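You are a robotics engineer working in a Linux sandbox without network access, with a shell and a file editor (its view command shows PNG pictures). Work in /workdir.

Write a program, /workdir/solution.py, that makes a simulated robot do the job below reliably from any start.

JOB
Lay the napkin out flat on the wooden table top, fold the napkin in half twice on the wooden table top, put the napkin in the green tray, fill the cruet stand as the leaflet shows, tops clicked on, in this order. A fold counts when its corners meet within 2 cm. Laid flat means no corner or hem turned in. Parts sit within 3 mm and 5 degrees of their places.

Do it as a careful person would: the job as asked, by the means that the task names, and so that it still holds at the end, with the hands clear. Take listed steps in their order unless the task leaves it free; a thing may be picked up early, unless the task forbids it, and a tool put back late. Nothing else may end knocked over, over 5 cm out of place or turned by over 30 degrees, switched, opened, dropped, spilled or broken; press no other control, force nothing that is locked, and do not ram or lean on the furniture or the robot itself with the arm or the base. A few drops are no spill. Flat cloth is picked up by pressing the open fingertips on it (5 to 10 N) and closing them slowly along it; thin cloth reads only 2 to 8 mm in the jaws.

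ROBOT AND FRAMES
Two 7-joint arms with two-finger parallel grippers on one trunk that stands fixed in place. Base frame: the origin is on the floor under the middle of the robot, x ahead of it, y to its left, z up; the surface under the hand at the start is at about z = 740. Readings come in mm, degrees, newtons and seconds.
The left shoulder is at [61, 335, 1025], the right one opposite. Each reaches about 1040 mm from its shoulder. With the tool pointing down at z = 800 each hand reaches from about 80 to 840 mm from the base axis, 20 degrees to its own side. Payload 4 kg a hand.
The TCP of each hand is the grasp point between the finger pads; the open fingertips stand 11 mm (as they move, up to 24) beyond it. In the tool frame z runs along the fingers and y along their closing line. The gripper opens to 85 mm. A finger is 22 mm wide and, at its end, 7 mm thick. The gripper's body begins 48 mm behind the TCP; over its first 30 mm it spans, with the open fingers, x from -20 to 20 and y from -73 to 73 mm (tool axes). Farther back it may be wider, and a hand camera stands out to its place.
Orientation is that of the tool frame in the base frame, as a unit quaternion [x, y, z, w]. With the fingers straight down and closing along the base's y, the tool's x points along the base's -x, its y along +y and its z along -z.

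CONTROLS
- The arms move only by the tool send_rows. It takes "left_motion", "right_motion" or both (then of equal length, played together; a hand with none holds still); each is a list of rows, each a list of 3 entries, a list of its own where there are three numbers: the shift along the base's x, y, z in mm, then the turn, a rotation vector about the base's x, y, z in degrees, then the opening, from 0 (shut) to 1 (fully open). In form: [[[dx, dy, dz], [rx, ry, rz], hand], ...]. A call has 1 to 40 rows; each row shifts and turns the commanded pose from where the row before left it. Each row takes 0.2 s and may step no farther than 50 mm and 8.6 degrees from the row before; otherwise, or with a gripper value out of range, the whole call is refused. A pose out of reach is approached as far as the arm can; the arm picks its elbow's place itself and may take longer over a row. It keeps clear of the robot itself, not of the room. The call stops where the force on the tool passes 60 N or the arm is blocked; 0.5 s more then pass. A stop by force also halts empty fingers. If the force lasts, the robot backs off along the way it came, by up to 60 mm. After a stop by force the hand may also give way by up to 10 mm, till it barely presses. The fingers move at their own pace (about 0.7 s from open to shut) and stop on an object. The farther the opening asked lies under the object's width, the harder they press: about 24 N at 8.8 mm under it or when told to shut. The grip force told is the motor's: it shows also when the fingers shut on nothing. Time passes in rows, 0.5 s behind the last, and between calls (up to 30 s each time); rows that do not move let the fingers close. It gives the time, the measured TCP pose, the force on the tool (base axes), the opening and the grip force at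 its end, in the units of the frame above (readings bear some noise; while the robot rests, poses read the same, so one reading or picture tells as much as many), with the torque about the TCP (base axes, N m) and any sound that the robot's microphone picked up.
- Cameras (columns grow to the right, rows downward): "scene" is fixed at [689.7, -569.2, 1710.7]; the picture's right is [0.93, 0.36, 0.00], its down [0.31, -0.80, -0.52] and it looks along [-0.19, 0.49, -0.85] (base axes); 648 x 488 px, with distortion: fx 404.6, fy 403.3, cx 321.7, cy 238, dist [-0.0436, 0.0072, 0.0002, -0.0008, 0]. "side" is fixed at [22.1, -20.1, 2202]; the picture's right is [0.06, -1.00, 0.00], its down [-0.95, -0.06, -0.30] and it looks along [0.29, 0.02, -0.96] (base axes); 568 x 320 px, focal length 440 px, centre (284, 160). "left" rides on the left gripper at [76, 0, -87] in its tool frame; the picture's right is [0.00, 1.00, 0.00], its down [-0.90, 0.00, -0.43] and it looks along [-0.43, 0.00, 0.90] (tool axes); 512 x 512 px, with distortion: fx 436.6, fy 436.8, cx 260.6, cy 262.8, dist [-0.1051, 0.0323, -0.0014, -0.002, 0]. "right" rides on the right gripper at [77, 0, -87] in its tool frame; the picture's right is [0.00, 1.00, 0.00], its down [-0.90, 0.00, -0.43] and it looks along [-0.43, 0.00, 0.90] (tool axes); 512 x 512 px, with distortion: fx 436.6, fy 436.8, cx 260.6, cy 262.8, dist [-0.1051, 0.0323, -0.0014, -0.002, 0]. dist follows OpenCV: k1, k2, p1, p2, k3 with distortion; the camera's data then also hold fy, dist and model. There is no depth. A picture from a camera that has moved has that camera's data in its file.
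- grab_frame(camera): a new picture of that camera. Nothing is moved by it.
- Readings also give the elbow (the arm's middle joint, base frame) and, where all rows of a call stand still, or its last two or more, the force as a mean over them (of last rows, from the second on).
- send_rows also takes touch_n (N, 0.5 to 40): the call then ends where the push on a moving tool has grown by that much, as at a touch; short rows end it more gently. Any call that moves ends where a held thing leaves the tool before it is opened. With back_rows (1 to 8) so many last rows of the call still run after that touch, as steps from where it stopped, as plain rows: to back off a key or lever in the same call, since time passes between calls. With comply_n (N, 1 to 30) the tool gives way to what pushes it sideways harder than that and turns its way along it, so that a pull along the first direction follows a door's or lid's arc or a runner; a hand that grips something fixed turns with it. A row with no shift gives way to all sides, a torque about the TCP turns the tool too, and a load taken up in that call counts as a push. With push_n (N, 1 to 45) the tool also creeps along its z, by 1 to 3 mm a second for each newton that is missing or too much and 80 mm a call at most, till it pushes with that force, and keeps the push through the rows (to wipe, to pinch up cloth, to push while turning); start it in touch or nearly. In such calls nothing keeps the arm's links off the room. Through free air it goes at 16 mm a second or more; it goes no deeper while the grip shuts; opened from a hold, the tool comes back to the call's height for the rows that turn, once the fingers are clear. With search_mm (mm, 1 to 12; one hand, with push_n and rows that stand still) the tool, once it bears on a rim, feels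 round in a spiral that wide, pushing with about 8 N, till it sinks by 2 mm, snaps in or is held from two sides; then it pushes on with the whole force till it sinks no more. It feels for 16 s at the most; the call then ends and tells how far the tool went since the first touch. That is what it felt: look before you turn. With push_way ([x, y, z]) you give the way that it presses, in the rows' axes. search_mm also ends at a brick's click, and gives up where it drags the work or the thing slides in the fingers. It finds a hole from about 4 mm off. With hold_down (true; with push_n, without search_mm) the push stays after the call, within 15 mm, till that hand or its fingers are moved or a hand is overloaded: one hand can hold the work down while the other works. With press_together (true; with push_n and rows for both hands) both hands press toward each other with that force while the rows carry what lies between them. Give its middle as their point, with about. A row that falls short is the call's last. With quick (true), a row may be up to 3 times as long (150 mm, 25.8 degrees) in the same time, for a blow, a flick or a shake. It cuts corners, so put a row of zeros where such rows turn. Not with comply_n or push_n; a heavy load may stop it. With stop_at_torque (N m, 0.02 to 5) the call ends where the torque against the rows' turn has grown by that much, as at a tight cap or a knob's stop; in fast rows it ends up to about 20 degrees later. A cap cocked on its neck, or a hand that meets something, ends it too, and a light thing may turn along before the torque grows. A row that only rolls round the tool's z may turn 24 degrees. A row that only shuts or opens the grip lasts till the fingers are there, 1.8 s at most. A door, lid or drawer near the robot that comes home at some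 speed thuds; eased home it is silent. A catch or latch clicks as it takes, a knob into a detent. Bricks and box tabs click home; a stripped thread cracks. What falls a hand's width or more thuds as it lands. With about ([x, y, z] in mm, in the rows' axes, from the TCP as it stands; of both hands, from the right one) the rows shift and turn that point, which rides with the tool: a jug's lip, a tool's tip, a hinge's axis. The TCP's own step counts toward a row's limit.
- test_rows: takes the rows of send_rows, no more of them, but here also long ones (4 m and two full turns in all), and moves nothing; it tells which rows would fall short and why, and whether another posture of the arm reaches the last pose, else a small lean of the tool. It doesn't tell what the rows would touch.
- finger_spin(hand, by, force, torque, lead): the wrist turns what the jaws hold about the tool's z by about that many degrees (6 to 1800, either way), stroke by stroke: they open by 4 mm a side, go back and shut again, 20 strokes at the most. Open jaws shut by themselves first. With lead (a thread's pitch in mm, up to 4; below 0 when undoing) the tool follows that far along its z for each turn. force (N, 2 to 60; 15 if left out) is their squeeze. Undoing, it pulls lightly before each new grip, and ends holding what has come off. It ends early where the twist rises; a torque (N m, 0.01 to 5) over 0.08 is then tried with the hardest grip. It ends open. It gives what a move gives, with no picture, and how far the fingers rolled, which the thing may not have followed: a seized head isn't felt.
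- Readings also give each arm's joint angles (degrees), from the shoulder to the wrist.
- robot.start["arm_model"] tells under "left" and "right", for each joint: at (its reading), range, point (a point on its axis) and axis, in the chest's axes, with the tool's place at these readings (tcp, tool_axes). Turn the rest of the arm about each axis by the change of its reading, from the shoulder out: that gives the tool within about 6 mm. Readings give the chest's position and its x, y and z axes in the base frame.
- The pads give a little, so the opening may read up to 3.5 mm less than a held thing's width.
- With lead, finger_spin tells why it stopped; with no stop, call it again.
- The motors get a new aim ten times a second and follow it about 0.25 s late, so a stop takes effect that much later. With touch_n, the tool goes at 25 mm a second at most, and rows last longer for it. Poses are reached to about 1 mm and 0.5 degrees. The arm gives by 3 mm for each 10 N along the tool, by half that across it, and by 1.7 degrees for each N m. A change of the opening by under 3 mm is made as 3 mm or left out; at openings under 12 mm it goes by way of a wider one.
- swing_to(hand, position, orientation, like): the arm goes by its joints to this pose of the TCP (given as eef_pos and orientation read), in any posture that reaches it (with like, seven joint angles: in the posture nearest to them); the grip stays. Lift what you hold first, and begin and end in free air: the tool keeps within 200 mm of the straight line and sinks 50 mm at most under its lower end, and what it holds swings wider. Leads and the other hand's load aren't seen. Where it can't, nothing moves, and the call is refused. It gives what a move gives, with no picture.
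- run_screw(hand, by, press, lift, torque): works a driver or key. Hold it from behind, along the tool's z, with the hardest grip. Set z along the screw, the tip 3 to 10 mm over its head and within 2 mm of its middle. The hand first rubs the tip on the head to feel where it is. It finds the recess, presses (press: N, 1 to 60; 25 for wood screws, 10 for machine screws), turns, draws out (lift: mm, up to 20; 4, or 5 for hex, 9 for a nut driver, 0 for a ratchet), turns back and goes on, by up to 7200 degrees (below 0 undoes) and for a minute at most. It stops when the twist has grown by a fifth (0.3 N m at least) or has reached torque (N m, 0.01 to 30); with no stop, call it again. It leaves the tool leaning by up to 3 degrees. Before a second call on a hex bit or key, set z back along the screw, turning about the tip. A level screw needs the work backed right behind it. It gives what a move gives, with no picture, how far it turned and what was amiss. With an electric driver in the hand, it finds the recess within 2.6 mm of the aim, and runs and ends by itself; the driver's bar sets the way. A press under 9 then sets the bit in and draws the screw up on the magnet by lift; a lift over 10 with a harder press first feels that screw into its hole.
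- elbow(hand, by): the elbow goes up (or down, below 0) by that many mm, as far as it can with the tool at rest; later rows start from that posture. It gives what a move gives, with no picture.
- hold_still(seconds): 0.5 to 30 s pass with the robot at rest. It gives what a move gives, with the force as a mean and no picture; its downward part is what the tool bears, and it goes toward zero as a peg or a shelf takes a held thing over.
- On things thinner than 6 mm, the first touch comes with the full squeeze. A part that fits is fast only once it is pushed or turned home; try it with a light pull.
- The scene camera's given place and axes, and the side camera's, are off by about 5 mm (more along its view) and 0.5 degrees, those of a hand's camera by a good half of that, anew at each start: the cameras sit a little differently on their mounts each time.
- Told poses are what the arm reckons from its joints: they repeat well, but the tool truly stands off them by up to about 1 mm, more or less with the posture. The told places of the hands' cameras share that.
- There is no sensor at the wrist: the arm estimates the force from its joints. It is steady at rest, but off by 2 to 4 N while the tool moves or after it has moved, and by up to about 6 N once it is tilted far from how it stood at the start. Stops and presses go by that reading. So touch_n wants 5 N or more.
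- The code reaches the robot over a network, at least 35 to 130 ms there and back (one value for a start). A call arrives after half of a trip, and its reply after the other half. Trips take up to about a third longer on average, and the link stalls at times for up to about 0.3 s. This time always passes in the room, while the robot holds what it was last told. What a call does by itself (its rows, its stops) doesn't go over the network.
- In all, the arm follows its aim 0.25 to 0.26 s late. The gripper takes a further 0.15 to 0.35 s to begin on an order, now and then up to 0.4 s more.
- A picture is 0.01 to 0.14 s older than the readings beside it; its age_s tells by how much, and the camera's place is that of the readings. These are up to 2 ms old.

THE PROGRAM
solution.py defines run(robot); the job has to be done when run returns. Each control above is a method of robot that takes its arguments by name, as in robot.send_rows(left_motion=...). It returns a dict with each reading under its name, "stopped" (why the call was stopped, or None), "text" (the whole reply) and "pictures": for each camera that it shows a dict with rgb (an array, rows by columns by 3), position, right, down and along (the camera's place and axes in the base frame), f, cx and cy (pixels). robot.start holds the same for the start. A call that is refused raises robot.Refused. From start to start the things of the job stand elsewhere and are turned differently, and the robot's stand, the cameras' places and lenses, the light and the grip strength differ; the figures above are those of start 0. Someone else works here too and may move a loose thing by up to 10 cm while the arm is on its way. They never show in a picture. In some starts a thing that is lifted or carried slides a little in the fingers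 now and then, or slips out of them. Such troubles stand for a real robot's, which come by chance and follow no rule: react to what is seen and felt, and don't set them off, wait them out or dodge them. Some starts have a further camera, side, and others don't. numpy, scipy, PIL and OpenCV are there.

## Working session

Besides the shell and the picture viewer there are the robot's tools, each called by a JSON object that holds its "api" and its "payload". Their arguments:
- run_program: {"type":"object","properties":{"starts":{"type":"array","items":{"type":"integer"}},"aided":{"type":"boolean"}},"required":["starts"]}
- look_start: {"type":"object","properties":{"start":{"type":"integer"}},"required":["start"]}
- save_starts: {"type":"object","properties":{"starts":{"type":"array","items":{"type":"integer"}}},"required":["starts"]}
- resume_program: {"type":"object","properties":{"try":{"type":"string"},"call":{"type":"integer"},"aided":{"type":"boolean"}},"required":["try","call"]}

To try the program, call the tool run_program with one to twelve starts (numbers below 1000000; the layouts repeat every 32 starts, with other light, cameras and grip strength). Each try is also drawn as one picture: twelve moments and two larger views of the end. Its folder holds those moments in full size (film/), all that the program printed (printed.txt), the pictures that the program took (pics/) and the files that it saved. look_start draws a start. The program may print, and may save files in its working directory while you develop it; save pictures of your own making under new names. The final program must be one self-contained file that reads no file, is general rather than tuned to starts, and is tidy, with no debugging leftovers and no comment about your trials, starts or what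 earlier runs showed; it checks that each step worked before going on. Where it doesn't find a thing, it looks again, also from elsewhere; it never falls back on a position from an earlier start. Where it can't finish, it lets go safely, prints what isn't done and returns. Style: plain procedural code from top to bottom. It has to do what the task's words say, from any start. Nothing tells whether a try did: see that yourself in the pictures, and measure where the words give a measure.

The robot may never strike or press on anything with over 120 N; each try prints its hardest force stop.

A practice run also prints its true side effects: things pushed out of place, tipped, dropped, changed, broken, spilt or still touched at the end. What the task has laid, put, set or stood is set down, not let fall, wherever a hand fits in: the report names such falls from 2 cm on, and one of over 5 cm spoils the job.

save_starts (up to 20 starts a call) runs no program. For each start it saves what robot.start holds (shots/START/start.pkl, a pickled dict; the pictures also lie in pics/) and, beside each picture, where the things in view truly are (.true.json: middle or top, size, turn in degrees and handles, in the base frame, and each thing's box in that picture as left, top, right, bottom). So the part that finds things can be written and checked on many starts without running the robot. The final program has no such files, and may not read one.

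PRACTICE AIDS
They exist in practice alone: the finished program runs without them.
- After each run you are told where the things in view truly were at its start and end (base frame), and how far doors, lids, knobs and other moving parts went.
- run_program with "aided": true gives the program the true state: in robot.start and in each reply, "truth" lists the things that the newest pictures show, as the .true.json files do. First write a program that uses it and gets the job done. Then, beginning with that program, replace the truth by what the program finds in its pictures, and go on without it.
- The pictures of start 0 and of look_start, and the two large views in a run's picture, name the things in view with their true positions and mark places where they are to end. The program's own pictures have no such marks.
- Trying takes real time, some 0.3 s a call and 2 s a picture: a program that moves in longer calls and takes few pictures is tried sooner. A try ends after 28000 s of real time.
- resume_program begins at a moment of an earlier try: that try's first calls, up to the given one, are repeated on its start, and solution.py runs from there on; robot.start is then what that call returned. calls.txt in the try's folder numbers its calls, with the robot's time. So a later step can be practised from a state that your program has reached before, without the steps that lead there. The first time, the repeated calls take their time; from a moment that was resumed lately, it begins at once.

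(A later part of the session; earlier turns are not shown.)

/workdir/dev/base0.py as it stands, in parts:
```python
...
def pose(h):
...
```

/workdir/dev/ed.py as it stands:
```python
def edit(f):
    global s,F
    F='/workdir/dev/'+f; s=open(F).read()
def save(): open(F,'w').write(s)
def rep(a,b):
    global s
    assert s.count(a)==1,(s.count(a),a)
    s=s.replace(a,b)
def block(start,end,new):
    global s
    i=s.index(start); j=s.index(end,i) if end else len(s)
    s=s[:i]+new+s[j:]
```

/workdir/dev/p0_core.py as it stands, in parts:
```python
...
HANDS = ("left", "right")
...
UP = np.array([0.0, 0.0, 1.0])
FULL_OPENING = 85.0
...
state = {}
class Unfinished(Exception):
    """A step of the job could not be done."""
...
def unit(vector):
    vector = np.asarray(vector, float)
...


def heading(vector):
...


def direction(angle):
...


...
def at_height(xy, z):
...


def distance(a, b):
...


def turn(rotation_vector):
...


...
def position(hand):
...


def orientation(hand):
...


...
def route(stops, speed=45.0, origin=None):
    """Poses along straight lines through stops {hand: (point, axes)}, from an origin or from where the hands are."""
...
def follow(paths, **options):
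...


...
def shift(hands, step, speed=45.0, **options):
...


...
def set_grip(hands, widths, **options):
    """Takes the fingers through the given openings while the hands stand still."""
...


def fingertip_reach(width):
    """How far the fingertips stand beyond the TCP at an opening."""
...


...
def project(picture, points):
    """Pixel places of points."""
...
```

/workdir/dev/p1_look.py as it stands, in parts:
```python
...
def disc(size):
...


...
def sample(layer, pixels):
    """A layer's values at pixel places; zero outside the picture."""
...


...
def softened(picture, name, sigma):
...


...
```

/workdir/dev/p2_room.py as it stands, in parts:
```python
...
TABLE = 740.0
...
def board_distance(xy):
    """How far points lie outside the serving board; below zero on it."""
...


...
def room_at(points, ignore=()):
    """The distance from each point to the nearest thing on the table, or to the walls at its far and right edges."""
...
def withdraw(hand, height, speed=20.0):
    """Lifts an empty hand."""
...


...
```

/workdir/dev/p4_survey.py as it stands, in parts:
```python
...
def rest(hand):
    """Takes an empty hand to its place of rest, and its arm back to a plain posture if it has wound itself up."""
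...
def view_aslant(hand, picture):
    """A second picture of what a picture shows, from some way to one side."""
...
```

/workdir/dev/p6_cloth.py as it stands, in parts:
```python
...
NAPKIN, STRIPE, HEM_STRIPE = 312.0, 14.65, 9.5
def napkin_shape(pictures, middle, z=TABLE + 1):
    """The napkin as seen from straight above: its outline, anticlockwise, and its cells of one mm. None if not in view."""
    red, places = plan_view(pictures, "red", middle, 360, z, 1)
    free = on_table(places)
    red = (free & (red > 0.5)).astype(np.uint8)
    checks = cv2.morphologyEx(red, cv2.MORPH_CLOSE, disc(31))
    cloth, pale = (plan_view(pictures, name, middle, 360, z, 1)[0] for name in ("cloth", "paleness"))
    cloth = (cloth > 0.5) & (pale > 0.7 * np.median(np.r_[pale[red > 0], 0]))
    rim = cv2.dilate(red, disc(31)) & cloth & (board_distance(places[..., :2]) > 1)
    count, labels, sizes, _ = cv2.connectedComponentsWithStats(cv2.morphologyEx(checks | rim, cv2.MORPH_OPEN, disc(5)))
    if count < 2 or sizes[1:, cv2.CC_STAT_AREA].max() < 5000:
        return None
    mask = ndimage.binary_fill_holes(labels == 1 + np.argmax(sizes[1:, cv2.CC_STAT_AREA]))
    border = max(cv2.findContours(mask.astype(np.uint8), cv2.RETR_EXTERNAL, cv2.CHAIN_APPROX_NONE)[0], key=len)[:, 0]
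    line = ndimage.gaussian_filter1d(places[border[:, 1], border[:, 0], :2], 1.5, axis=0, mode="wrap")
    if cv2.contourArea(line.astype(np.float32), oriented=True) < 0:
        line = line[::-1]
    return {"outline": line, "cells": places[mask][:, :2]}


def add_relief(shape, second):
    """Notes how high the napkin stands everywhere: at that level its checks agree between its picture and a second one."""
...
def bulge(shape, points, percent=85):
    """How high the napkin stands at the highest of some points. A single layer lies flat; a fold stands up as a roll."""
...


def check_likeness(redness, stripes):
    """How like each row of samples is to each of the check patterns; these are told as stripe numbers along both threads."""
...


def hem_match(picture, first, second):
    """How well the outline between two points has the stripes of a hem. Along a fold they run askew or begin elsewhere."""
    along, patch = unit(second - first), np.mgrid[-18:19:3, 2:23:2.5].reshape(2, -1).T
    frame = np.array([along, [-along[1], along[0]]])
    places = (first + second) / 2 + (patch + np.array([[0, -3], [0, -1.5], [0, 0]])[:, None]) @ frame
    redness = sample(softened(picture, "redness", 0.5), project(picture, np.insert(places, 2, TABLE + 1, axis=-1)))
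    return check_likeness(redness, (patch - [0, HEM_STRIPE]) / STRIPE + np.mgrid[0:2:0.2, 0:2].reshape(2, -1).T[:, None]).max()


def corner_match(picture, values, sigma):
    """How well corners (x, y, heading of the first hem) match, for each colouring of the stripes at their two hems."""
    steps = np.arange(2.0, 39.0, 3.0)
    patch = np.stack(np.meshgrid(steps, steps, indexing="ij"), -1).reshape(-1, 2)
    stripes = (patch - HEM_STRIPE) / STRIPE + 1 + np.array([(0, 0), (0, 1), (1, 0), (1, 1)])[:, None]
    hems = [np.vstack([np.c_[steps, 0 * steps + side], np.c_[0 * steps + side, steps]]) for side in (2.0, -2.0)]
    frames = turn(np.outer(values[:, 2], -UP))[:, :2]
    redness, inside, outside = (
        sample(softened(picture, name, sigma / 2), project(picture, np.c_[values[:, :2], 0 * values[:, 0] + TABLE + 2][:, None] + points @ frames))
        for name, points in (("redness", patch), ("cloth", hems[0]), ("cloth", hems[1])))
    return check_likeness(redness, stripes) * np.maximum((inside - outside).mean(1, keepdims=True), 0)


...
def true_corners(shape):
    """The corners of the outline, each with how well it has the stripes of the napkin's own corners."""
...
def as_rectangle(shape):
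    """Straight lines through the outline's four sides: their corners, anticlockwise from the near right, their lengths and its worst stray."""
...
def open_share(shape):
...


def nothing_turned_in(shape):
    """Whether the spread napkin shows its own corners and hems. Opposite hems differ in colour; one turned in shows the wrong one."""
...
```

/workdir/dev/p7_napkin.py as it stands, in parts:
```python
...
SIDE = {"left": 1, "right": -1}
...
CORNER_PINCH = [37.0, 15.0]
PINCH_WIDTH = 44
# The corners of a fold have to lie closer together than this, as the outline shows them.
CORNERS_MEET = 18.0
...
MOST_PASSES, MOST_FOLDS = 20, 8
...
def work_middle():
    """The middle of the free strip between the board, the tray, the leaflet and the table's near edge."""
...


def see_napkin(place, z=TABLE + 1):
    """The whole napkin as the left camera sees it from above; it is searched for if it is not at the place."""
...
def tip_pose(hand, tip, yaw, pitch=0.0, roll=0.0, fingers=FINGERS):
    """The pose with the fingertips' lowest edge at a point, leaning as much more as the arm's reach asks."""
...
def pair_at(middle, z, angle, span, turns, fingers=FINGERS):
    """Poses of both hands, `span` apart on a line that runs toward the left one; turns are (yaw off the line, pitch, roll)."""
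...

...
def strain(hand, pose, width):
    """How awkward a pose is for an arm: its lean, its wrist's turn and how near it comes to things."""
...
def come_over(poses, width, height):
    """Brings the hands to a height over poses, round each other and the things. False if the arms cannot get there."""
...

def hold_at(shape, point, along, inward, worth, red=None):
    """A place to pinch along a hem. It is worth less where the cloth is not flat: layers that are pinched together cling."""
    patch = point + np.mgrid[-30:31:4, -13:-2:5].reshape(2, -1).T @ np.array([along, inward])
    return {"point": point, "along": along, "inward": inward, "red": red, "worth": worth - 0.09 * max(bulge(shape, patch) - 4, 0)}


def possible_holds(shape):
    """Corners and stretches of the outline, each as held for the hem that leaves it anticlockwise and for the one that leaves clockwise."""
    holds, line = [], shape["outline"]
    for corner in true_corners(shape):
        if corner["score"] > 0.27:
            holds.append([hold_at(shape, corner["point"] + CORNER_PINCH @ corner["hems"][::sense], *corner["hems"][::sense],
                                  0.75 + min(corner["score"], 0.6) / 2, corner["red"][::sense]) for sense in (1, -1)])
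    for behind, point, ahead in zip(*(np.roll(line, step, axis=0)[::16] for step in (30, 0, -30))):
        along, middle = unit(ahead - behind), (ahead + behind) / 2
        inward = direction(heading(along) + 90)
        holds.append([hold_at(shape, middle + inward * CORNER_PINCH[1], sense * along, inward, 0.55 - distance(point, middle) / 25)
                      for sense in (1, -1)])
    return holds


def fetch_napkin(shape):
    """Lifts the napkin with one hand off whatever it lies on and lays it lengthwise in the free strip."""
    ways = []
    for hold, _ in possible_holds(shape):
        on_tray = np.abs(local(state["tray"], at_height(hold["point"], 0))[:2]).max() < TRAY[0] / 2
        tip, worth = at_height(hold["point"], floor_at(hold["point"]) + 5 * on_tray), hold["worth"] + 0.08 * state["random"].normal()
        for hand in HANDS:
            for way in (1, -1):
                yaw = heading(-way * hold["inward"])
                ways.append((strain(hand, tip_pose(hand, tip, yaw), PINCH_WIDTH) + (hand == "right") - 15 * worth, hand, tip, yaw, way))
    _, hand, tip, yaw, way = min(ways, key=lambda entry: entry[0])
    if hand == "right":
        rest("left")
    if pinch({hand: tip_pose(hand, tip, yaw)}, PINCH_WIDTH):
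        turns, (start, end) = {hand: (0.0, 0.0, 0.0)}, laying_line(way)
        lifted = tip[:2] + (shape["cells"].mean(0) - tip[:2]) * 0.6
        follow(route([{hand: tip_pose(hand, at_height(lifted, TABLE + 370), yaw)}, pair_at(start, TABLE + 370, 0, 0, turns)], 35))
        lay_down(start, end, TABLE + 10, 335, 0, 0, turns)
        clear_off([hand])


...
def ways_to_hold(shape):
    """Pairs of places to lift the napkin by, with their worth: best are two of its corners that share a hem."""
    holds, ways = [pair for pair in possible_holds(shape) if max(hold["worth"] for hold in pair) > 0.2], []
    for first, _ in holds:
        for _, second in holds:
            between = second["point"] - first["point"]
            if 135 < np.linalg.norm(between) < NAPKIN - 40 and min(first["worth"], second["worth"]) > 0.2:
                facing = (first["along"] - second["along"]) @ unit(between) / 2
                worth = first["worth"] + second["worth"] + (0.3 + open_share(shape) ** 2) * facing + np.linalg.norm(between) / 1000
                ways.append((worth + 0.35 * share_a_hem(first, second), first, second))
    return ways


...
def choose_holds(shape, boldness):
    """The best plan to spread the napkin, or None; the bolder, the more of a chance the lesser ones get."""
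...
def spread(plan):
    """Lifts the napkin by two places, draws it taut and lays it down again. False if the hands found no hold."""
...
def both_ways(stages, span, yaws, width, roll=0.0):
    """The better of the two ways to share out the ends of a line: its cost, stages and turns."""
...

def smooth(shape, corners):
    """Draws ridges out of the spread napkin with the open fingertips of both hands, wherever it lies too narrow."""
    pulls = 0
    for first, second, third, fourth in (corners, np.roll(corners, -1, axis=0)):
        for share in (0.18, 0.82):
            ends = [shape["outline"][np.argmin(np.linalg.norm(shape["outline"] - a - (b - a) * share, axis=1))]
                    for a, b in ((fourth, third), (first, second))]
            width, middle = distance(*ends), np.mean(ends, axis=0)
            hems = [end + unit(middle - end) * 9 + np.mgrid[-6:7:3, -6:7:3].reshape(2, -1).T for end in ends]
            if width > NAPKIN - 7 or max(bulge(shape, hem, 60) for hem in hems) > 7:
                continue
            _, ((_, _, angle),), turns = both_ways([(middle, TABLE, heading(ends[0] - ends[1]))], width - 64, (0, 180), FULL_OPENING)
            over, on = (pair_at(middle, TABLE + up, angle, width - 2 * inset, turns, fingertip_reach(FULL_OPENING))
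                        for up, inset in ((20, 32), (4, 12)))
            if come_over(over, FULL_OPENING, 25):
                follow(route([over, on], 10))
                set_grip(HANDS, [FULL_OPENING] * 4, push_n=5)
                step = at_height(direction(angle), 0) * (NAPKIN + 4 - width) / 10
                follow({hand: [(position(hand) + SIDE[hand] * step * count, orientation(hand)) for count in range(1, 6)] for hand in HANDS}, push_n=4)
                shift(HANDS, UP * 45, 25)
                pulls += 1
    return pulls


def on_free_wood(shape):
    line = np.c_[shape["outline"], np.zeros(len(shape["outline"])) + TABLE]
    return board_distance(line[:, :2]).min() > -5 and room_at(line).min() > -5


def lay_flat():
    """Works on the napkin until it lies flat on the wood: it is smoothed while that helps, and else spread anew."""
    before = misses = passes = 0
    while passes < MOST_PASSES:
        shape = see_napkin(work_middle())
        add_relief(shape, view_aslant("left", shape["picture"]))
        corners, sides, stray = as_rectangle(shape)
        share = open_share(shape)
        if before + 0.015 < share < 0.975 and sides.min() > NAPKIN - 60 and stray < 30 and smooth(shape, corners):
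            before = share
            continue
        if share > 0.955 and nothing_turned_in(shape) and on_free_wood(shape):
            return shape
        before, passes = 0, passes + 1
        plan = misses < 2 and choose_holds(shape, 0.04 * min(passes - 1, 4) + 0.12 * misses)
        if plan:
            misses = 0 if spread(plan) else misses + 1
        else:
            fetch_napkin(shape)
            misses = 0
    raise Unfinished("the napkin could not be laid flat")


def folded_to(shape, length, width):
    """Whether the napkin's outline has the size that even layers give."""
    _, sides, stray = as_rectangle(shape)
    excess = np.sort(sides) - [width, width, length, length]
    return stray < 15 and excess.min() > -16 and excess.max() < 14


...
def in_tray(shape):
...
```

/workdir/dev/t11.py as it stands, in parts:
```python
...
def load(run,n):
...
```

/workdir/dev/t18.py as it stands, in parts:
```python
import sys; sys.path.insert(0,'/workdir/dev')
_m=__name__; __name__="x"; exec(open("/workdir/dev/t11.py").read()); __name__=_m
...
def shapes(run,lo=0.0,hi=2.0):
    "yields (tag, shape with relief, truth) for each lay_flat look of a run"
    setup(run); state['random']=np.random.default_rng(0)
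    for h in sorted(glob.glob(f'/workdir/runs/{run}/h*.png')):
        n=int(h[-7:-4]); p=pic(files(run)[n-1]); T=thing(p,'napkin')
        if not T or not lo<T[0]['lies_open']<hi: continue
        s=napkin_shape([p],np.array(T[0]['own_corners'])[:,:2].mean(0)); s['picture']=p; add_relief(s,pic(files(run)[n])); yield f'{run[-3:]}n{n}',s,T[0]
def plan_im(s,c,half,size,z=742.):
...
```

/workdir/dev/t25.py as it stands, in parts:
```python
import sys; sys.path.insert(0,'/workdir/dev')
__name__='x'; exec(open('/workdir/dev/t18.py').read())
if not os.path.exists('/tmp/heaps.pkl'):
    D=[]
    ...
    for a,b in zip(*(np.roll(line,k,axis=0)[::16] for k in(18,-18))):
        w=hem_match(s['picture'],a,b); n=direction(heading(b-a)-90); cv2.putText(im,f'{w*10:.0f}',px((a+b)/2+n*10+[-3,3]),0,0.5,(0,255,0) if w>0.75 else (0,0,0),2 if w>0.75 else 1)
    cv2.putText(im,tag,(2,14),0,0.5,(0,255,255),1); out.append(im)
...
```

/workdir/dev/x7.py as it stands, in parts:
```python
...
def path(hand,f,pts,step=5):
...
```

View /workdir/view/a.png

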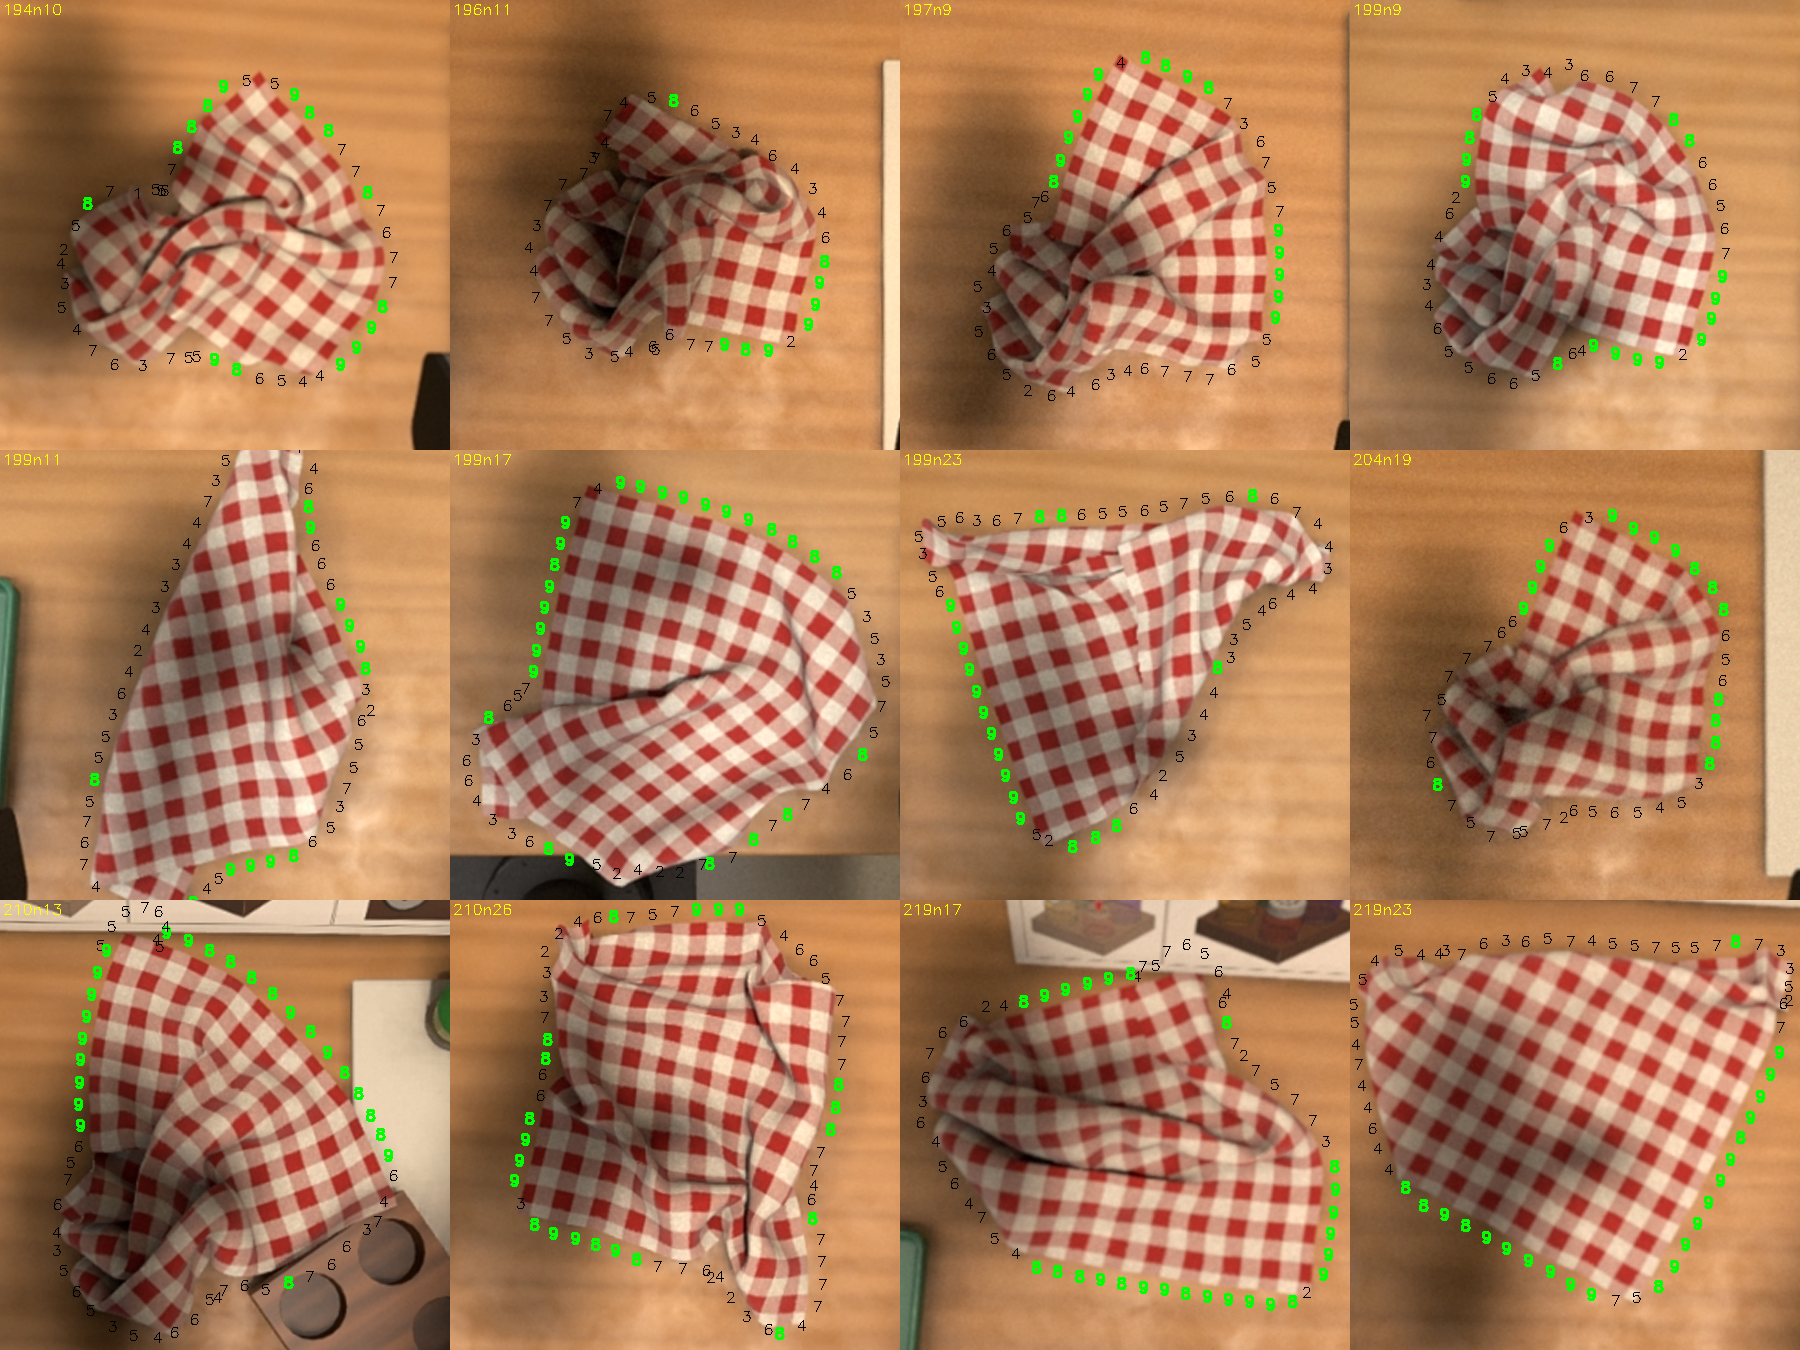

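```bash
cd /workdir; grep -n 'def on_table' -A12 dev/p[3-4]*.py; grep -n 'def plan_view' -A16 dev/p[3-4]*.py;  cat dev/p4_survey.py | sed -n 1,140p
```

```text
dev/p3_find.py:88:def on_table(points):
dev/p3_find.py-89-    """Whether points lie on the free table top, in front of the leaflet or beside it."""
dev/p3_find.py-90-    table = box_distance(points[..., :2] - state["board"]["foot"][:2] - TABLE_MIDDLE, TABLE_SIZE / 2) < 0
dev/p3_find.py-91-    behind = local(state["leaflet"], points)
dev/p3_find.py-92-    return table & ((behind[..., 0] < 0) | (np.abs(behind[..., 1]) > LEAFLET_WIDTH / 2))
dev/p3_find.py-93-
dev/p3_find.py-94-
dev/p3_find.py-95-def likely_places(picture, name):
dev/p3_find.py-96-    """Places on the table where the cue of a part is strongest."""
dev/p3_find.py-97-    kind = KINDS[name]
dev/p3_find.py-98-    size = int(radius_of(name) * picture["f"] / (picture["position"][2] - TABLE)) | 1
dev/p3_find.py-99-    layer = softened(picture, {"top": "hole", "pourer": "black"}.get(kind, name), 1.0) * picture["clear"]
dev/p3_find.py-100-    layer = cv2.blur(cv2.blur(layer, (size, size)), (size, size))
dev/p3_find.py:183:def plan_view(pictures, name, middle, reach, z, cell):
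dev/p3_find.py-184-    """A cue as seen from straight above, and the places of its cells."""
dev/p3_find.py-185-    offsets = np.arange(-reach, reach + 1, cell)
dev/p3_find.py-186-    places = np.stack(np.meshgrid(middle[0] + offsets, middle[1] + offsets, [z], indexing="ij"), -1)[:, :, 0]
dev/p3_find.py-187-    pixels = [project(picture, places) for picture in pictures]
dev/p3_find.py-188-    clear = [sample(picture["clear"], pixel) for picture, pixel in zip(pictures, pixels)]
dev/p3_find.py-189-    total = sum(sample(softened(picture, name, 1.0), pixel) * seen for picture, pixel, seen in zip(pictures, pixels, clear))
dev/p3_find.py-190-    return total / (sum(clear) + 1e-3), places
dev/p3_find.py-191-
dev/p3_find.py-192-
dev/p3_find.py-193-def find_patch(pictures, colour, size, z, near, reach, yaws):
dev/p3_find.py-194-    """A level rectangle of one colour on the wood, within reach of a point."""
dev/p3_find.py-195-    layer, places = plan_view(pictures, colour, near, reach + 250, z, 5)
dev/p3_find.py-196-    inner, outer = (ndimage.uniform_filter(layer, (size[:2] + margin) // 5) for margin in (0, 60))
dev/p3_find.py-197-    fit = (2.2 * inner - 1.5 * outer) * (np.abs(places[..., :2] - near).max(-1) <= reach)
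dev/p3_find.py-198-    middle = places.reshape(-1, 3)[np.argmax(fit)]
dev/p3_find.py-199-    edges = outline(size[0] / 2, size[1] / 2, z - TABLE)


# ---------------------------------------------------------------- keeping track of things

# The least score at which a thing counts as seen.
SURE = {"cruet": 0.4, "shaker": 0.42, "top": 0.62, "pourer": 0.5, "stand": 0.16}
# Places over the table, from the board's middle, from which the right camera looks for things.
VIEWPOINTS = [(40, -220), (40, 120), (-90, -60), (190, -120), (-90, -330), (20, 330), (190, -380)]
REST = {"left": np.array([480.0, 400.0, 1050.0]), "right": np.array([480.0, -430.0, 1050.0])}


def rest(hand):
    """Takes an empty hand to its place of rest, and its arm back to a plain posture if it has wound itself up."""
    state["grip"][hand] = FULL_OPENING
    stuck = travel(hand, REST[hand], tool_axes(0.0))
    if stuck:
        withdraw(hand, max(1020 - position(hand)[2], 0))
    joints = reading(hand, "joint angles")
    if (stuck or min(joints[1], joints[5]) < 0 or abs(joints[4]) > 100) and position(hand)[2] > 960:
        pose = {"position": REST[hand].tolist(), "orientation": Rotation.from_matrix(tool_axes(0.0)).as_quat().tolist()}
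        state["reply"] = state["robot"].swing_to(hand=hand, **pose, like=[0, 20, 0, 80, 0, 80, 0])


def view_from(hand, xy, away=490.0, yaw=None):
    """A picture of a place on the table from as nearly straight above as the arm allows."""
    state["grip"][hand] = FULL_OPENING
    outward = direction(bearing(hand, xy))
    for tilt in sorted(range(-45, 46, 5), key=abs):
        lean = -outward * tilt
        pose = looking_down(at_height(xy, TABLE) - away * tool_axes(0.0, lean)[:, 2], heading(outward) if yaw is None else yaw, lean)
        if comfortable(hand, *pose) and hand_room([pose], FULL_OPENING) > 20 and not travel(hand, *pose):
            break
    return look(hand)


def view_aslant(hand, picture):
    """A second picture of what a picture shows, from some way to one side."""
    aim = on_level(picture, [picture["cx"], picture["cy"]], TABLE)[0]
    for side in (90, 45, 270, 135, 315, 0, 180, 225):
        along = turn(at_height(direction(side + 90), 0) * 20) @ picture["along"]
        pose = looking_down(aim - along * 520, 0.0, unit(along[:2]) * np.degrees(np.arccos(-along[2])))
        if comfortable(hand, *pose) and hand_room([pose], FULL_OPENING) > 20 and not travel(hand, *pose):
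            break
    return look(hand)


def look_closely(point, yaw, ignore=(), load=None):
    """A picture of a point from the nearest that has room, with the camera on the side `yaw` if it can be."""
    poses = []
    for swing in sorted(range(-180, 180, 30), key=abs):
        for away in (170, 230):
            axes = tool_axes(yaw + swing)
            for _ in range(3):
                axes = eased("right", point - axes @ [-40, 0, away], axes)[1]
            pose = point - axes @ [-40, 0, away], axes
            if comfortable("right", *pose):
                poses.append((min(hand_room([pose], state["grip"]["right"], ignore, load), 20), pose))
    for _, pose in sorted(poses, key=lambda entry: -entry[0])[:6]:
        stopped = travel("right", *pose, ignore=ignore, load=load)
        if stopped != OUT_OF_REACH:
            if stopped and load is not None:
                raise Lost
            return look("right")
    raise Unfinished("a thing lies out of the right hand's reach")


def sightings(pictures, name):
    """The places where the pictures show a loose part of this name's kind, the surest first."""
    places = [middle_of(name)[:2]] if name in state else []
    places += [place for picture in pictures for place in likely_places(picture, name)]
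    avoid = [(state["stand"]["foot"], STAND[0] / 2)] if "stand" in state else []
    found = []
    for part in find_part(pictures, name, places, avoid):
        part["middle"] = part["foot"] + part["axis"] * MIDDLE[KINDS[name]]
        if part["score"] > SURE[KINDS[name]] and all(distance(part["middle"], other["middle"]) > 16 for other in found):
            found.append(part)
    return found


def twin_of(name):
    return next((other for other in KINDS if other != name and KINDS[other] == KINDS[name] and name.split()[1] == other.split()[1]
                 and KINDS[name] in ("top", "pourer")), None)


def note_parts(pictures):
    """Notes where the pictures show the parts that are still loose."""
    loose = [name for name in KINDS if name not in state["placed"]]
    for name in loose:
        twins = [other for other in loose if other in (name, twin_of(name))]
        if name == twins[0]:
            found = sightings(pictures, name)
            for other in twins:
                state.pop(other, None)
            state.update(zip(twins, found))


def note_stand(stand):
    """Keeps the count of the wells as the stand is seen anew."""
    if "stand" in state:
        stand["yaw"] = state["stand"]["yaw"] + wrap(stand["yaw"] - state["stand"]["yaw"], 90)
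    state["stand"] = stand
    for name in state["placed"]:
        state[name] = {"foot": seat_of(name), "axis": UP}


def survey(wanted=(), pictures=()):
    """Looks over the table, and on from other places as long as a wanted thing is missing."""
    pictures = list(pictures)
    for count, offset in enumerate(VIEWPOINTS, 1):
        pictures.append(view_from("right", state["board"]["foot"][:2] + offset))
        if count >= 2:
            stand = search_stand(pictures)
            if stand["score"] > SURE["stand"]:
                note_stand(stand)
            note_parts(pictures)
            if all(name in state for name in wanted):
                return pictures
    raise Unfinished("not found: " + ", ".join(name for name in wanted if name not in state))


def first_look():
    """Finds the board, the tray and the leaflet from high above, then all the loose things."""
    follow(path_to({"left": (np.array([450.0, 200.0, 1200.0]), tool_axes(bearing("left", [450, 200]))),
                    "right": (np.array([450.0, -450.0, 1200.0]), tool_axes(bearing("right", [450, -450])))}))
    for hand in HANDS:
        raise_elbow(hand)
    pictures = []
    for x, left, right in ((570, 130, -500), (600, 230, -380), (570, 40, -600)):
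        follow(path_to({"left": looking_down(np.array([x, left, 1400.0])), "right": looking_down(np.array([x, right, 1400.0]))}))
        pictures += [look(hand) for hand in HANDS]
        state["board"] = find_patch(pictures, "grey", BOARD, TABLE + BOARD[2], np.array([500, -375]), 200, (-4, 0, 4))
        near = state["board"]["foot"][:2] + [-80, 610]
        state["tray"] = find_patch(pictures, "tray", TRAY, TABLE + TRAY[2] - 2, near, 150, range(-30, 31, 5))
        state["leaflet"] = find_leaflet(pictures)
        if all(state[name]["score"] > 0.45 for name in ("board", "tray", "leaflet")):
            break
    else:
        raise Unfinished("the board, the tray or the leaflet was not found")
    rest("left")
    survey((), pictures)
```

```bash
cd /workdir; cat > /tmp/e.py <<'E'
exec(open('dev/ed.py').read())
edit('p6_cloth.py')
rep('''    rim = cv2.dilate(red, disc(31)) & cloth & (board_distance(places[..., :2]) > 1)
''','''    rim = cv2.dilate(red, disc(31)) & cloth & (board_distance(places[..., :2]) > 1)
    rim[rim > 0] = room_at(places[rim > 0], ["tray"]) > 3
''')
save()
edit('p7_napkin.py')
block('def hold_at(','def fetch_napkin','''def hold_at(shape, point, along, inward, worth, red=None):
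    """A place to pinch along a hem. It is worth less on a fold or where the cloth stands up: layers that are pinched together cling."""
    patch = point + np.mgrid[-30:31:4, -13:-2:5].reshape(2, -1).T @ np.array([along, inward])
    worth -= 1.6 * max(0.85 - hem_match(shape["picture"], point - inward * CORNER_PINCH[1], along, inward), 0)
    return {"point": point, "along": along, "inward": inward, "red": red, "worth": worth - np.clip(0.04 * (bulge(shape, patch) - 4), 0, 0.3)}


def possible_holds(shape):
    """Corners and stretches of the outline, each as held for the hem that leaves it anticlockwise and for the one that leaves clockwise."""
    holds, line = [], shape["outline"]
    for corner in true_corners(shape):
        hems = [corner["hems"], corner["hems"][::-1]]
        least = min(hem_match(shape["picture"], corner["point"] + 24 * along, along, inward) for along, inward in hems)
        if corner["score"] > 0.27:
            worth = 0.75 + min(corner["score"], 0.6) / 2 - max(0.75 - least, 0)
            holds.append([hold_at(shape, corner["point"] + CORNER_PINCH @ axes, *axes, worth, red)
                          for axes, red in zip(hems, (corner["red"], corner["red"][::-1]))])
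    for behind, point, ahead in zip(*(np.roll(line, step, axis=0)[::16] for step in (28, 0, -28))):
        along, middle = unit(ahead - behind), (ahead + behind) / 2
        inward = direction(heading(along) + 90)
        holds.append([hold_at(shape, (middle + point) / 2 + inward * CORNER_PINCH[1], sense * along, inward, 0.6 - distance(point, middle) / 40)
                      for sense in (1, -1)])
    return holds


''')
rep('''    holds, ways = [pair for pair in possible_holds(shape) if max(hold["worth"] for hold in pair) > 0.2], []''','''    holds, ways = possible_holds(shape), []''')
rep(''' and min(first["worth"], second["worth"]) > 0.2:''',''':''')
block('def smooth(','def on_free_wood','''def smooth(shape, share, width):
    """Draws ridges out with the fingertips of both hands, on each line at a share of the sides where the napkin lies too narrow."""
    corners, line, pulls = as_rectangle(shape)[0], shape["outline"], 0
    for turns, place in ((0, share), (0, 1 - share), (1, share), (1, 1 - share)):
        first, second, third, fourth = np.roll(corners, turns, axis=0)
        start, end = first + (second - first) * place, fourth + (third - fourth) * place
        middle, way = (start + end) / 2, unit(end - start)
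        frame = np.array([way, [-way[1], way[0]]])
        along, aside = ((line - middle) @ frame.T).T
        ends = [np.mean([along[np.argmin(np.abs(aside - finger) + 999 * (along * sense < 0))] for finger in (-width / 2, width / 2)])
                for sense in (1, -1)]
        span, middle = ends[0] - ends[1], middle + way * sum(ends) / 2
        under = [middle + (np.mgrid[-3:4:3, -4:5:4].reshape(2, -1).T + [sense * (span / 2 - 7), finger]) @ frame
                 for sense in (1, -1) for finger in (-width / 2 - 3, width / 2 + 3)]
        if span > NAPKIN - 7 or max(bulge(shape, patch, 50) for patch in under) > 8:
            continue
        inset = width / 15
        _, ((_, _, angle),), hands = both_ways([(middle, TABLE, heading(way))], span - 2 * inset, (0, 180), width)
        over, on = (pair_at(middle, TABLE + up, angle, span - 2 * (inset + more), hands, fingertip_reach(width)) for up, more in ((20, 7), (4, 0)))
        if come_over(over, width, 25):
            follow(route([over, on], 10))
            set_grip(HANDS, [width] * 4, push_n=6)
            step = at_height(direction(angle), 0) * (NAPKIN + 4 - span) / 10
            follow({hand: [(position(hand) + SIDE[hand] * step * count, orientation(hand)) for count in range(1, 6)] for hand in HANDS}, push_n=5)
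            shift(HANDS, UP * 45, 25)
            pulls += 1
    return pulls


def smooth_middle(shape):
    return smooth(shape, 0.3, FULL_OPENING)


def smooth_hems(shape):
    return smooth(shape, 0.055, 14.0)


def turn_out(shape):
    """Opens the corners that are turned under: the shut fingers roll each one back till its tip springs free, then wipe it outward."""
    corners, tries = as_rectangle(shape)[0], 0
    for corner in corners:
        hinge = shape["outline"][np.argmin(np.linalg.norm(shape["outline"] - corner, axis=1))]
        outward = unit(unit(corner - hinge) + unit(corner - corners.mean(0)))
        if distance(hinge, corner) < 10.5 or bulge(shape, hinge - outward * 8 + np.mgrid[-4:5:2, -4:5:2].reshape(2, -1).T, 50) < 4:
            continue
        ways = []
        for hand in HANDS:
            for yaw in heading(outward) + np.array([90, -90]):
                poses = [tip_pose(hand, at_height(hinge + outward * out, TABLE + up), yaw) for out, up in ROLL_BACK + WIPE_OUT]
                poses = [{hand: (point + UP * 7 * abs(axes[2, 1]), axes)} for point, axes in poses]
                ways.append((np.mean([strain(hand, pose[hand], 0) for pose in poses]) + (hand == "right") / 4, hand, poses))
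        _, hand, poses = min(ways, key=lambda way: way[0])
        rest(HANDS[hand == "left"])
        if come_over(poses[0], 0, 35):
            follow(route(poses[:1], 10), touch_n=10)
            follow(route(poses[1:len(ROLL_BACK)], 3.5))
            follow(route(poses[len(ROLL_BACK):], 7))
            withdraw(hand, 50)
            tries += 1
    return tries


''')
block('def lay_flat(','def folded_to','''def lay_flat():
    """Works on the napkin until it lies flat on the wood. Each time that it has been spread, its small faults are tried in turn."""
    passes, misses, remedies = 0, 0, []
    while passes < MOST_PASSES:
        shape = see_napkin(work_middle())
        add_relief(shape, view_aslant("left", shape["picture"]))
        _, sides, stray = as_rectangle(shape)
        if sides.min() > NAPKIN - 50 and stray < 35:
            flat = open_share(shape) > 0.955 and nothing_turned_in(shape) and on_free_wood(shape)
            while remedies and (flat and remedies[0] is turn_out or not remedies[0](shape)):
                remedies.pop(0)
            if remedies:
                remedies.pop(0)
                continue
            if flat:
                return shape
        passes, remedies = passes + 1, [smooth_middle, turn_out, smooth_hems, turn_out, smooth_middle, smooth_hems]
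        plan = misses < 3 and not in_tray(shape) and choose_holds(shape, 0.04 * min(passes - 1, 4) + 0.12 * misses)
        if plan:
            misses = 0 if spread(plan) else misses + 1
        else:
            fetch_napkin(shape)
            misses = 0
    raise Unfinished("the napkin could not be laid flat")


''')
rep('''# The corners of a fold''','''# How the shut fingertips run to open a corner that is turned under: out from its hinge, and up from the table.
ROLL_BACK = [(13, 2.4), (-1, 2.4), (-8, 11), (-17, 18), (-31, 17), (-39, 11)]
WIPE_OUT = [(-63, 32), (-83, 32), (-88, 3.4), (13, 3.4)]
# The corners of a fold''')
save()
edit('p6_cloth.py')
block('def hem_match(','def corner_match','''def hem_match(picture, point, along, inward):
    """How well the napkin's edge has the stripes of a hem about a point. Along a fold they run askew or begin elsewhere."""
    patch = np.mgrid[-18:19:3, 2:23:2.5].reshape(2, -1).T
    places = point + (patch + np.array([[0, -2], [0, 0], [0, 2]])[:, None]) @ np.array([along, inward])
    redness = sample(softened(picture, "redness", 0.5), project(picture, np.insert(places, 2, TABLE + 1, axis=-1)))
    return check_likeness(redness, (patch - [0, HEM_STRIPE]) / STRIPE + np.mgrid[0:2:0.2, 0:2].reshape(2, -1).T[:, None]).max()


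''')
save()
E
python3 /tmp/e.py; cat > dev/t24.py <<'E'
import sys; sys.path.insert(0,'/workdir/dev')
__name__='x'; exec(open('/workdir/dev/t18.py').read())
D=pickle.load(open('/tmp/heaps.pkl','rb')); out=[]
for tag,s,T,fx in D:
    if tag not in sys.argv[1:]: continue
    state.update(fx,random=np.random.default_rng(0)); n=napkin_shape([s['picture']],s['cells'].mean(0)); s['outline']=n['outline']
    mid=(s['outline'].min(0)+s['outline'].max(0))/2; im,h,px=plan_im(s,mid,190,380)
    for pair in possible_holds(s):
        for g in pair[:2 if pair[0]['red'] else 1]:
            w=g['worth']
            if g['red'] or w>0: cv2.putText(im,f'{w*10:.0f}',px(g['point']-g['inward']*(40 if g['red'] else 24)+[-4,4]),0,0.45,(0,255,255) if g['red'] else (0,0,0),1)
    for k,q in enumerate(T['own_corners']): cv2.putText(im,str(k),px(q),0,0.5,(255,0,0),2)
    t=time.time(); p=choose_holds(s,0); print(tag,len(ways_to_hold(s)),p and (p['way'],round(p['angle']),round(p['span']),[round(float(g['worth']),2) for g in p['holds'].values()]),round(time.time()-t,1),end='; ')
    if p:
        for hand,g in p['holds'].items(): cv2.line(im,px(g['point']-g['along']*22),px(g['point']+g['along']*22),(0,255,0) if hand=='left' else (255,0,255),3)
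    cv2.putText(im,tag,(2,14),0,0.5,(0,255,255),1); out.append(im)
n=5; out+=[out[0]*0]*(-len(out)%n); cv2.imwrite('/workdir/view/a.png',np.vstack([np.hstack(out[i:i+n]) for i in range(0,len(out),n)]))
E
python3 dev/t24.py 194n10 196n11 199n9 199n11 199n17 199n23 204n19 210n20 219n17 197n9 219n23 210n26 209n19 208n20 219n29 219n35 204n30 196n19 192n12 210n32
```

```text
192n12 1246 (1, 37, 201, [1.01, 1.05]) 0.2; 194n10 994 (1, 15, 159, [0.96, 0.34]) 0.3; 196n11 645 (1, 37, 151, [0.64, 1.05]) 0.3; 196n19 952 (1, 37, 137, [0.24, 0.58]) 0.3; 197n9 1108 (1, 25, 163, [1.04, 0.6]) 0.3; 199n9 1092 (1, 41, 171, [0.17, 1.05]) 0.3; 199n11 1505 (1, 0, 220, [0.27, 0.57]) 0.3; 199n17 2117 (1, -7, 221, [1.05, 0.62]) 0.3; 199n23 1778 (-1, 18, 154, [0.59, 0.93]) 0.2; 204n19 918 (1, 20, 151, [0.97, 0.54]) 0.2; 204n30 2539 (1, 31, 161, [0.78, 0.58]) 0.3; 208n20 2195 (1, 123, 187, [0.93, 0.6]) 0.3; 209n19 978 (1, 33, 162, [0.62, 1.05]) 0.2; 210n20 1804 (1, 52, 136, [0.93, 0.56]) 0.3; 210n26 2320 (1, 145, 211, [1.05, 0.87]) 0.3; 210n32 2278 (-1, 21, 231, [0.94, 1.05]) 0.3; 219n17 1853 (1, -158, 208, [1.05, 0.79]) 0.3; 219n23 2237 (-1, 62, 136, [0.82, 1.05]) 0.3; 219n29 2302 (1, -179, 182, [0.59, 1.02]) 0.3; 219n35 2617 (-1, 94, 190, [0.73, 0.89]) 0.3; 
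```

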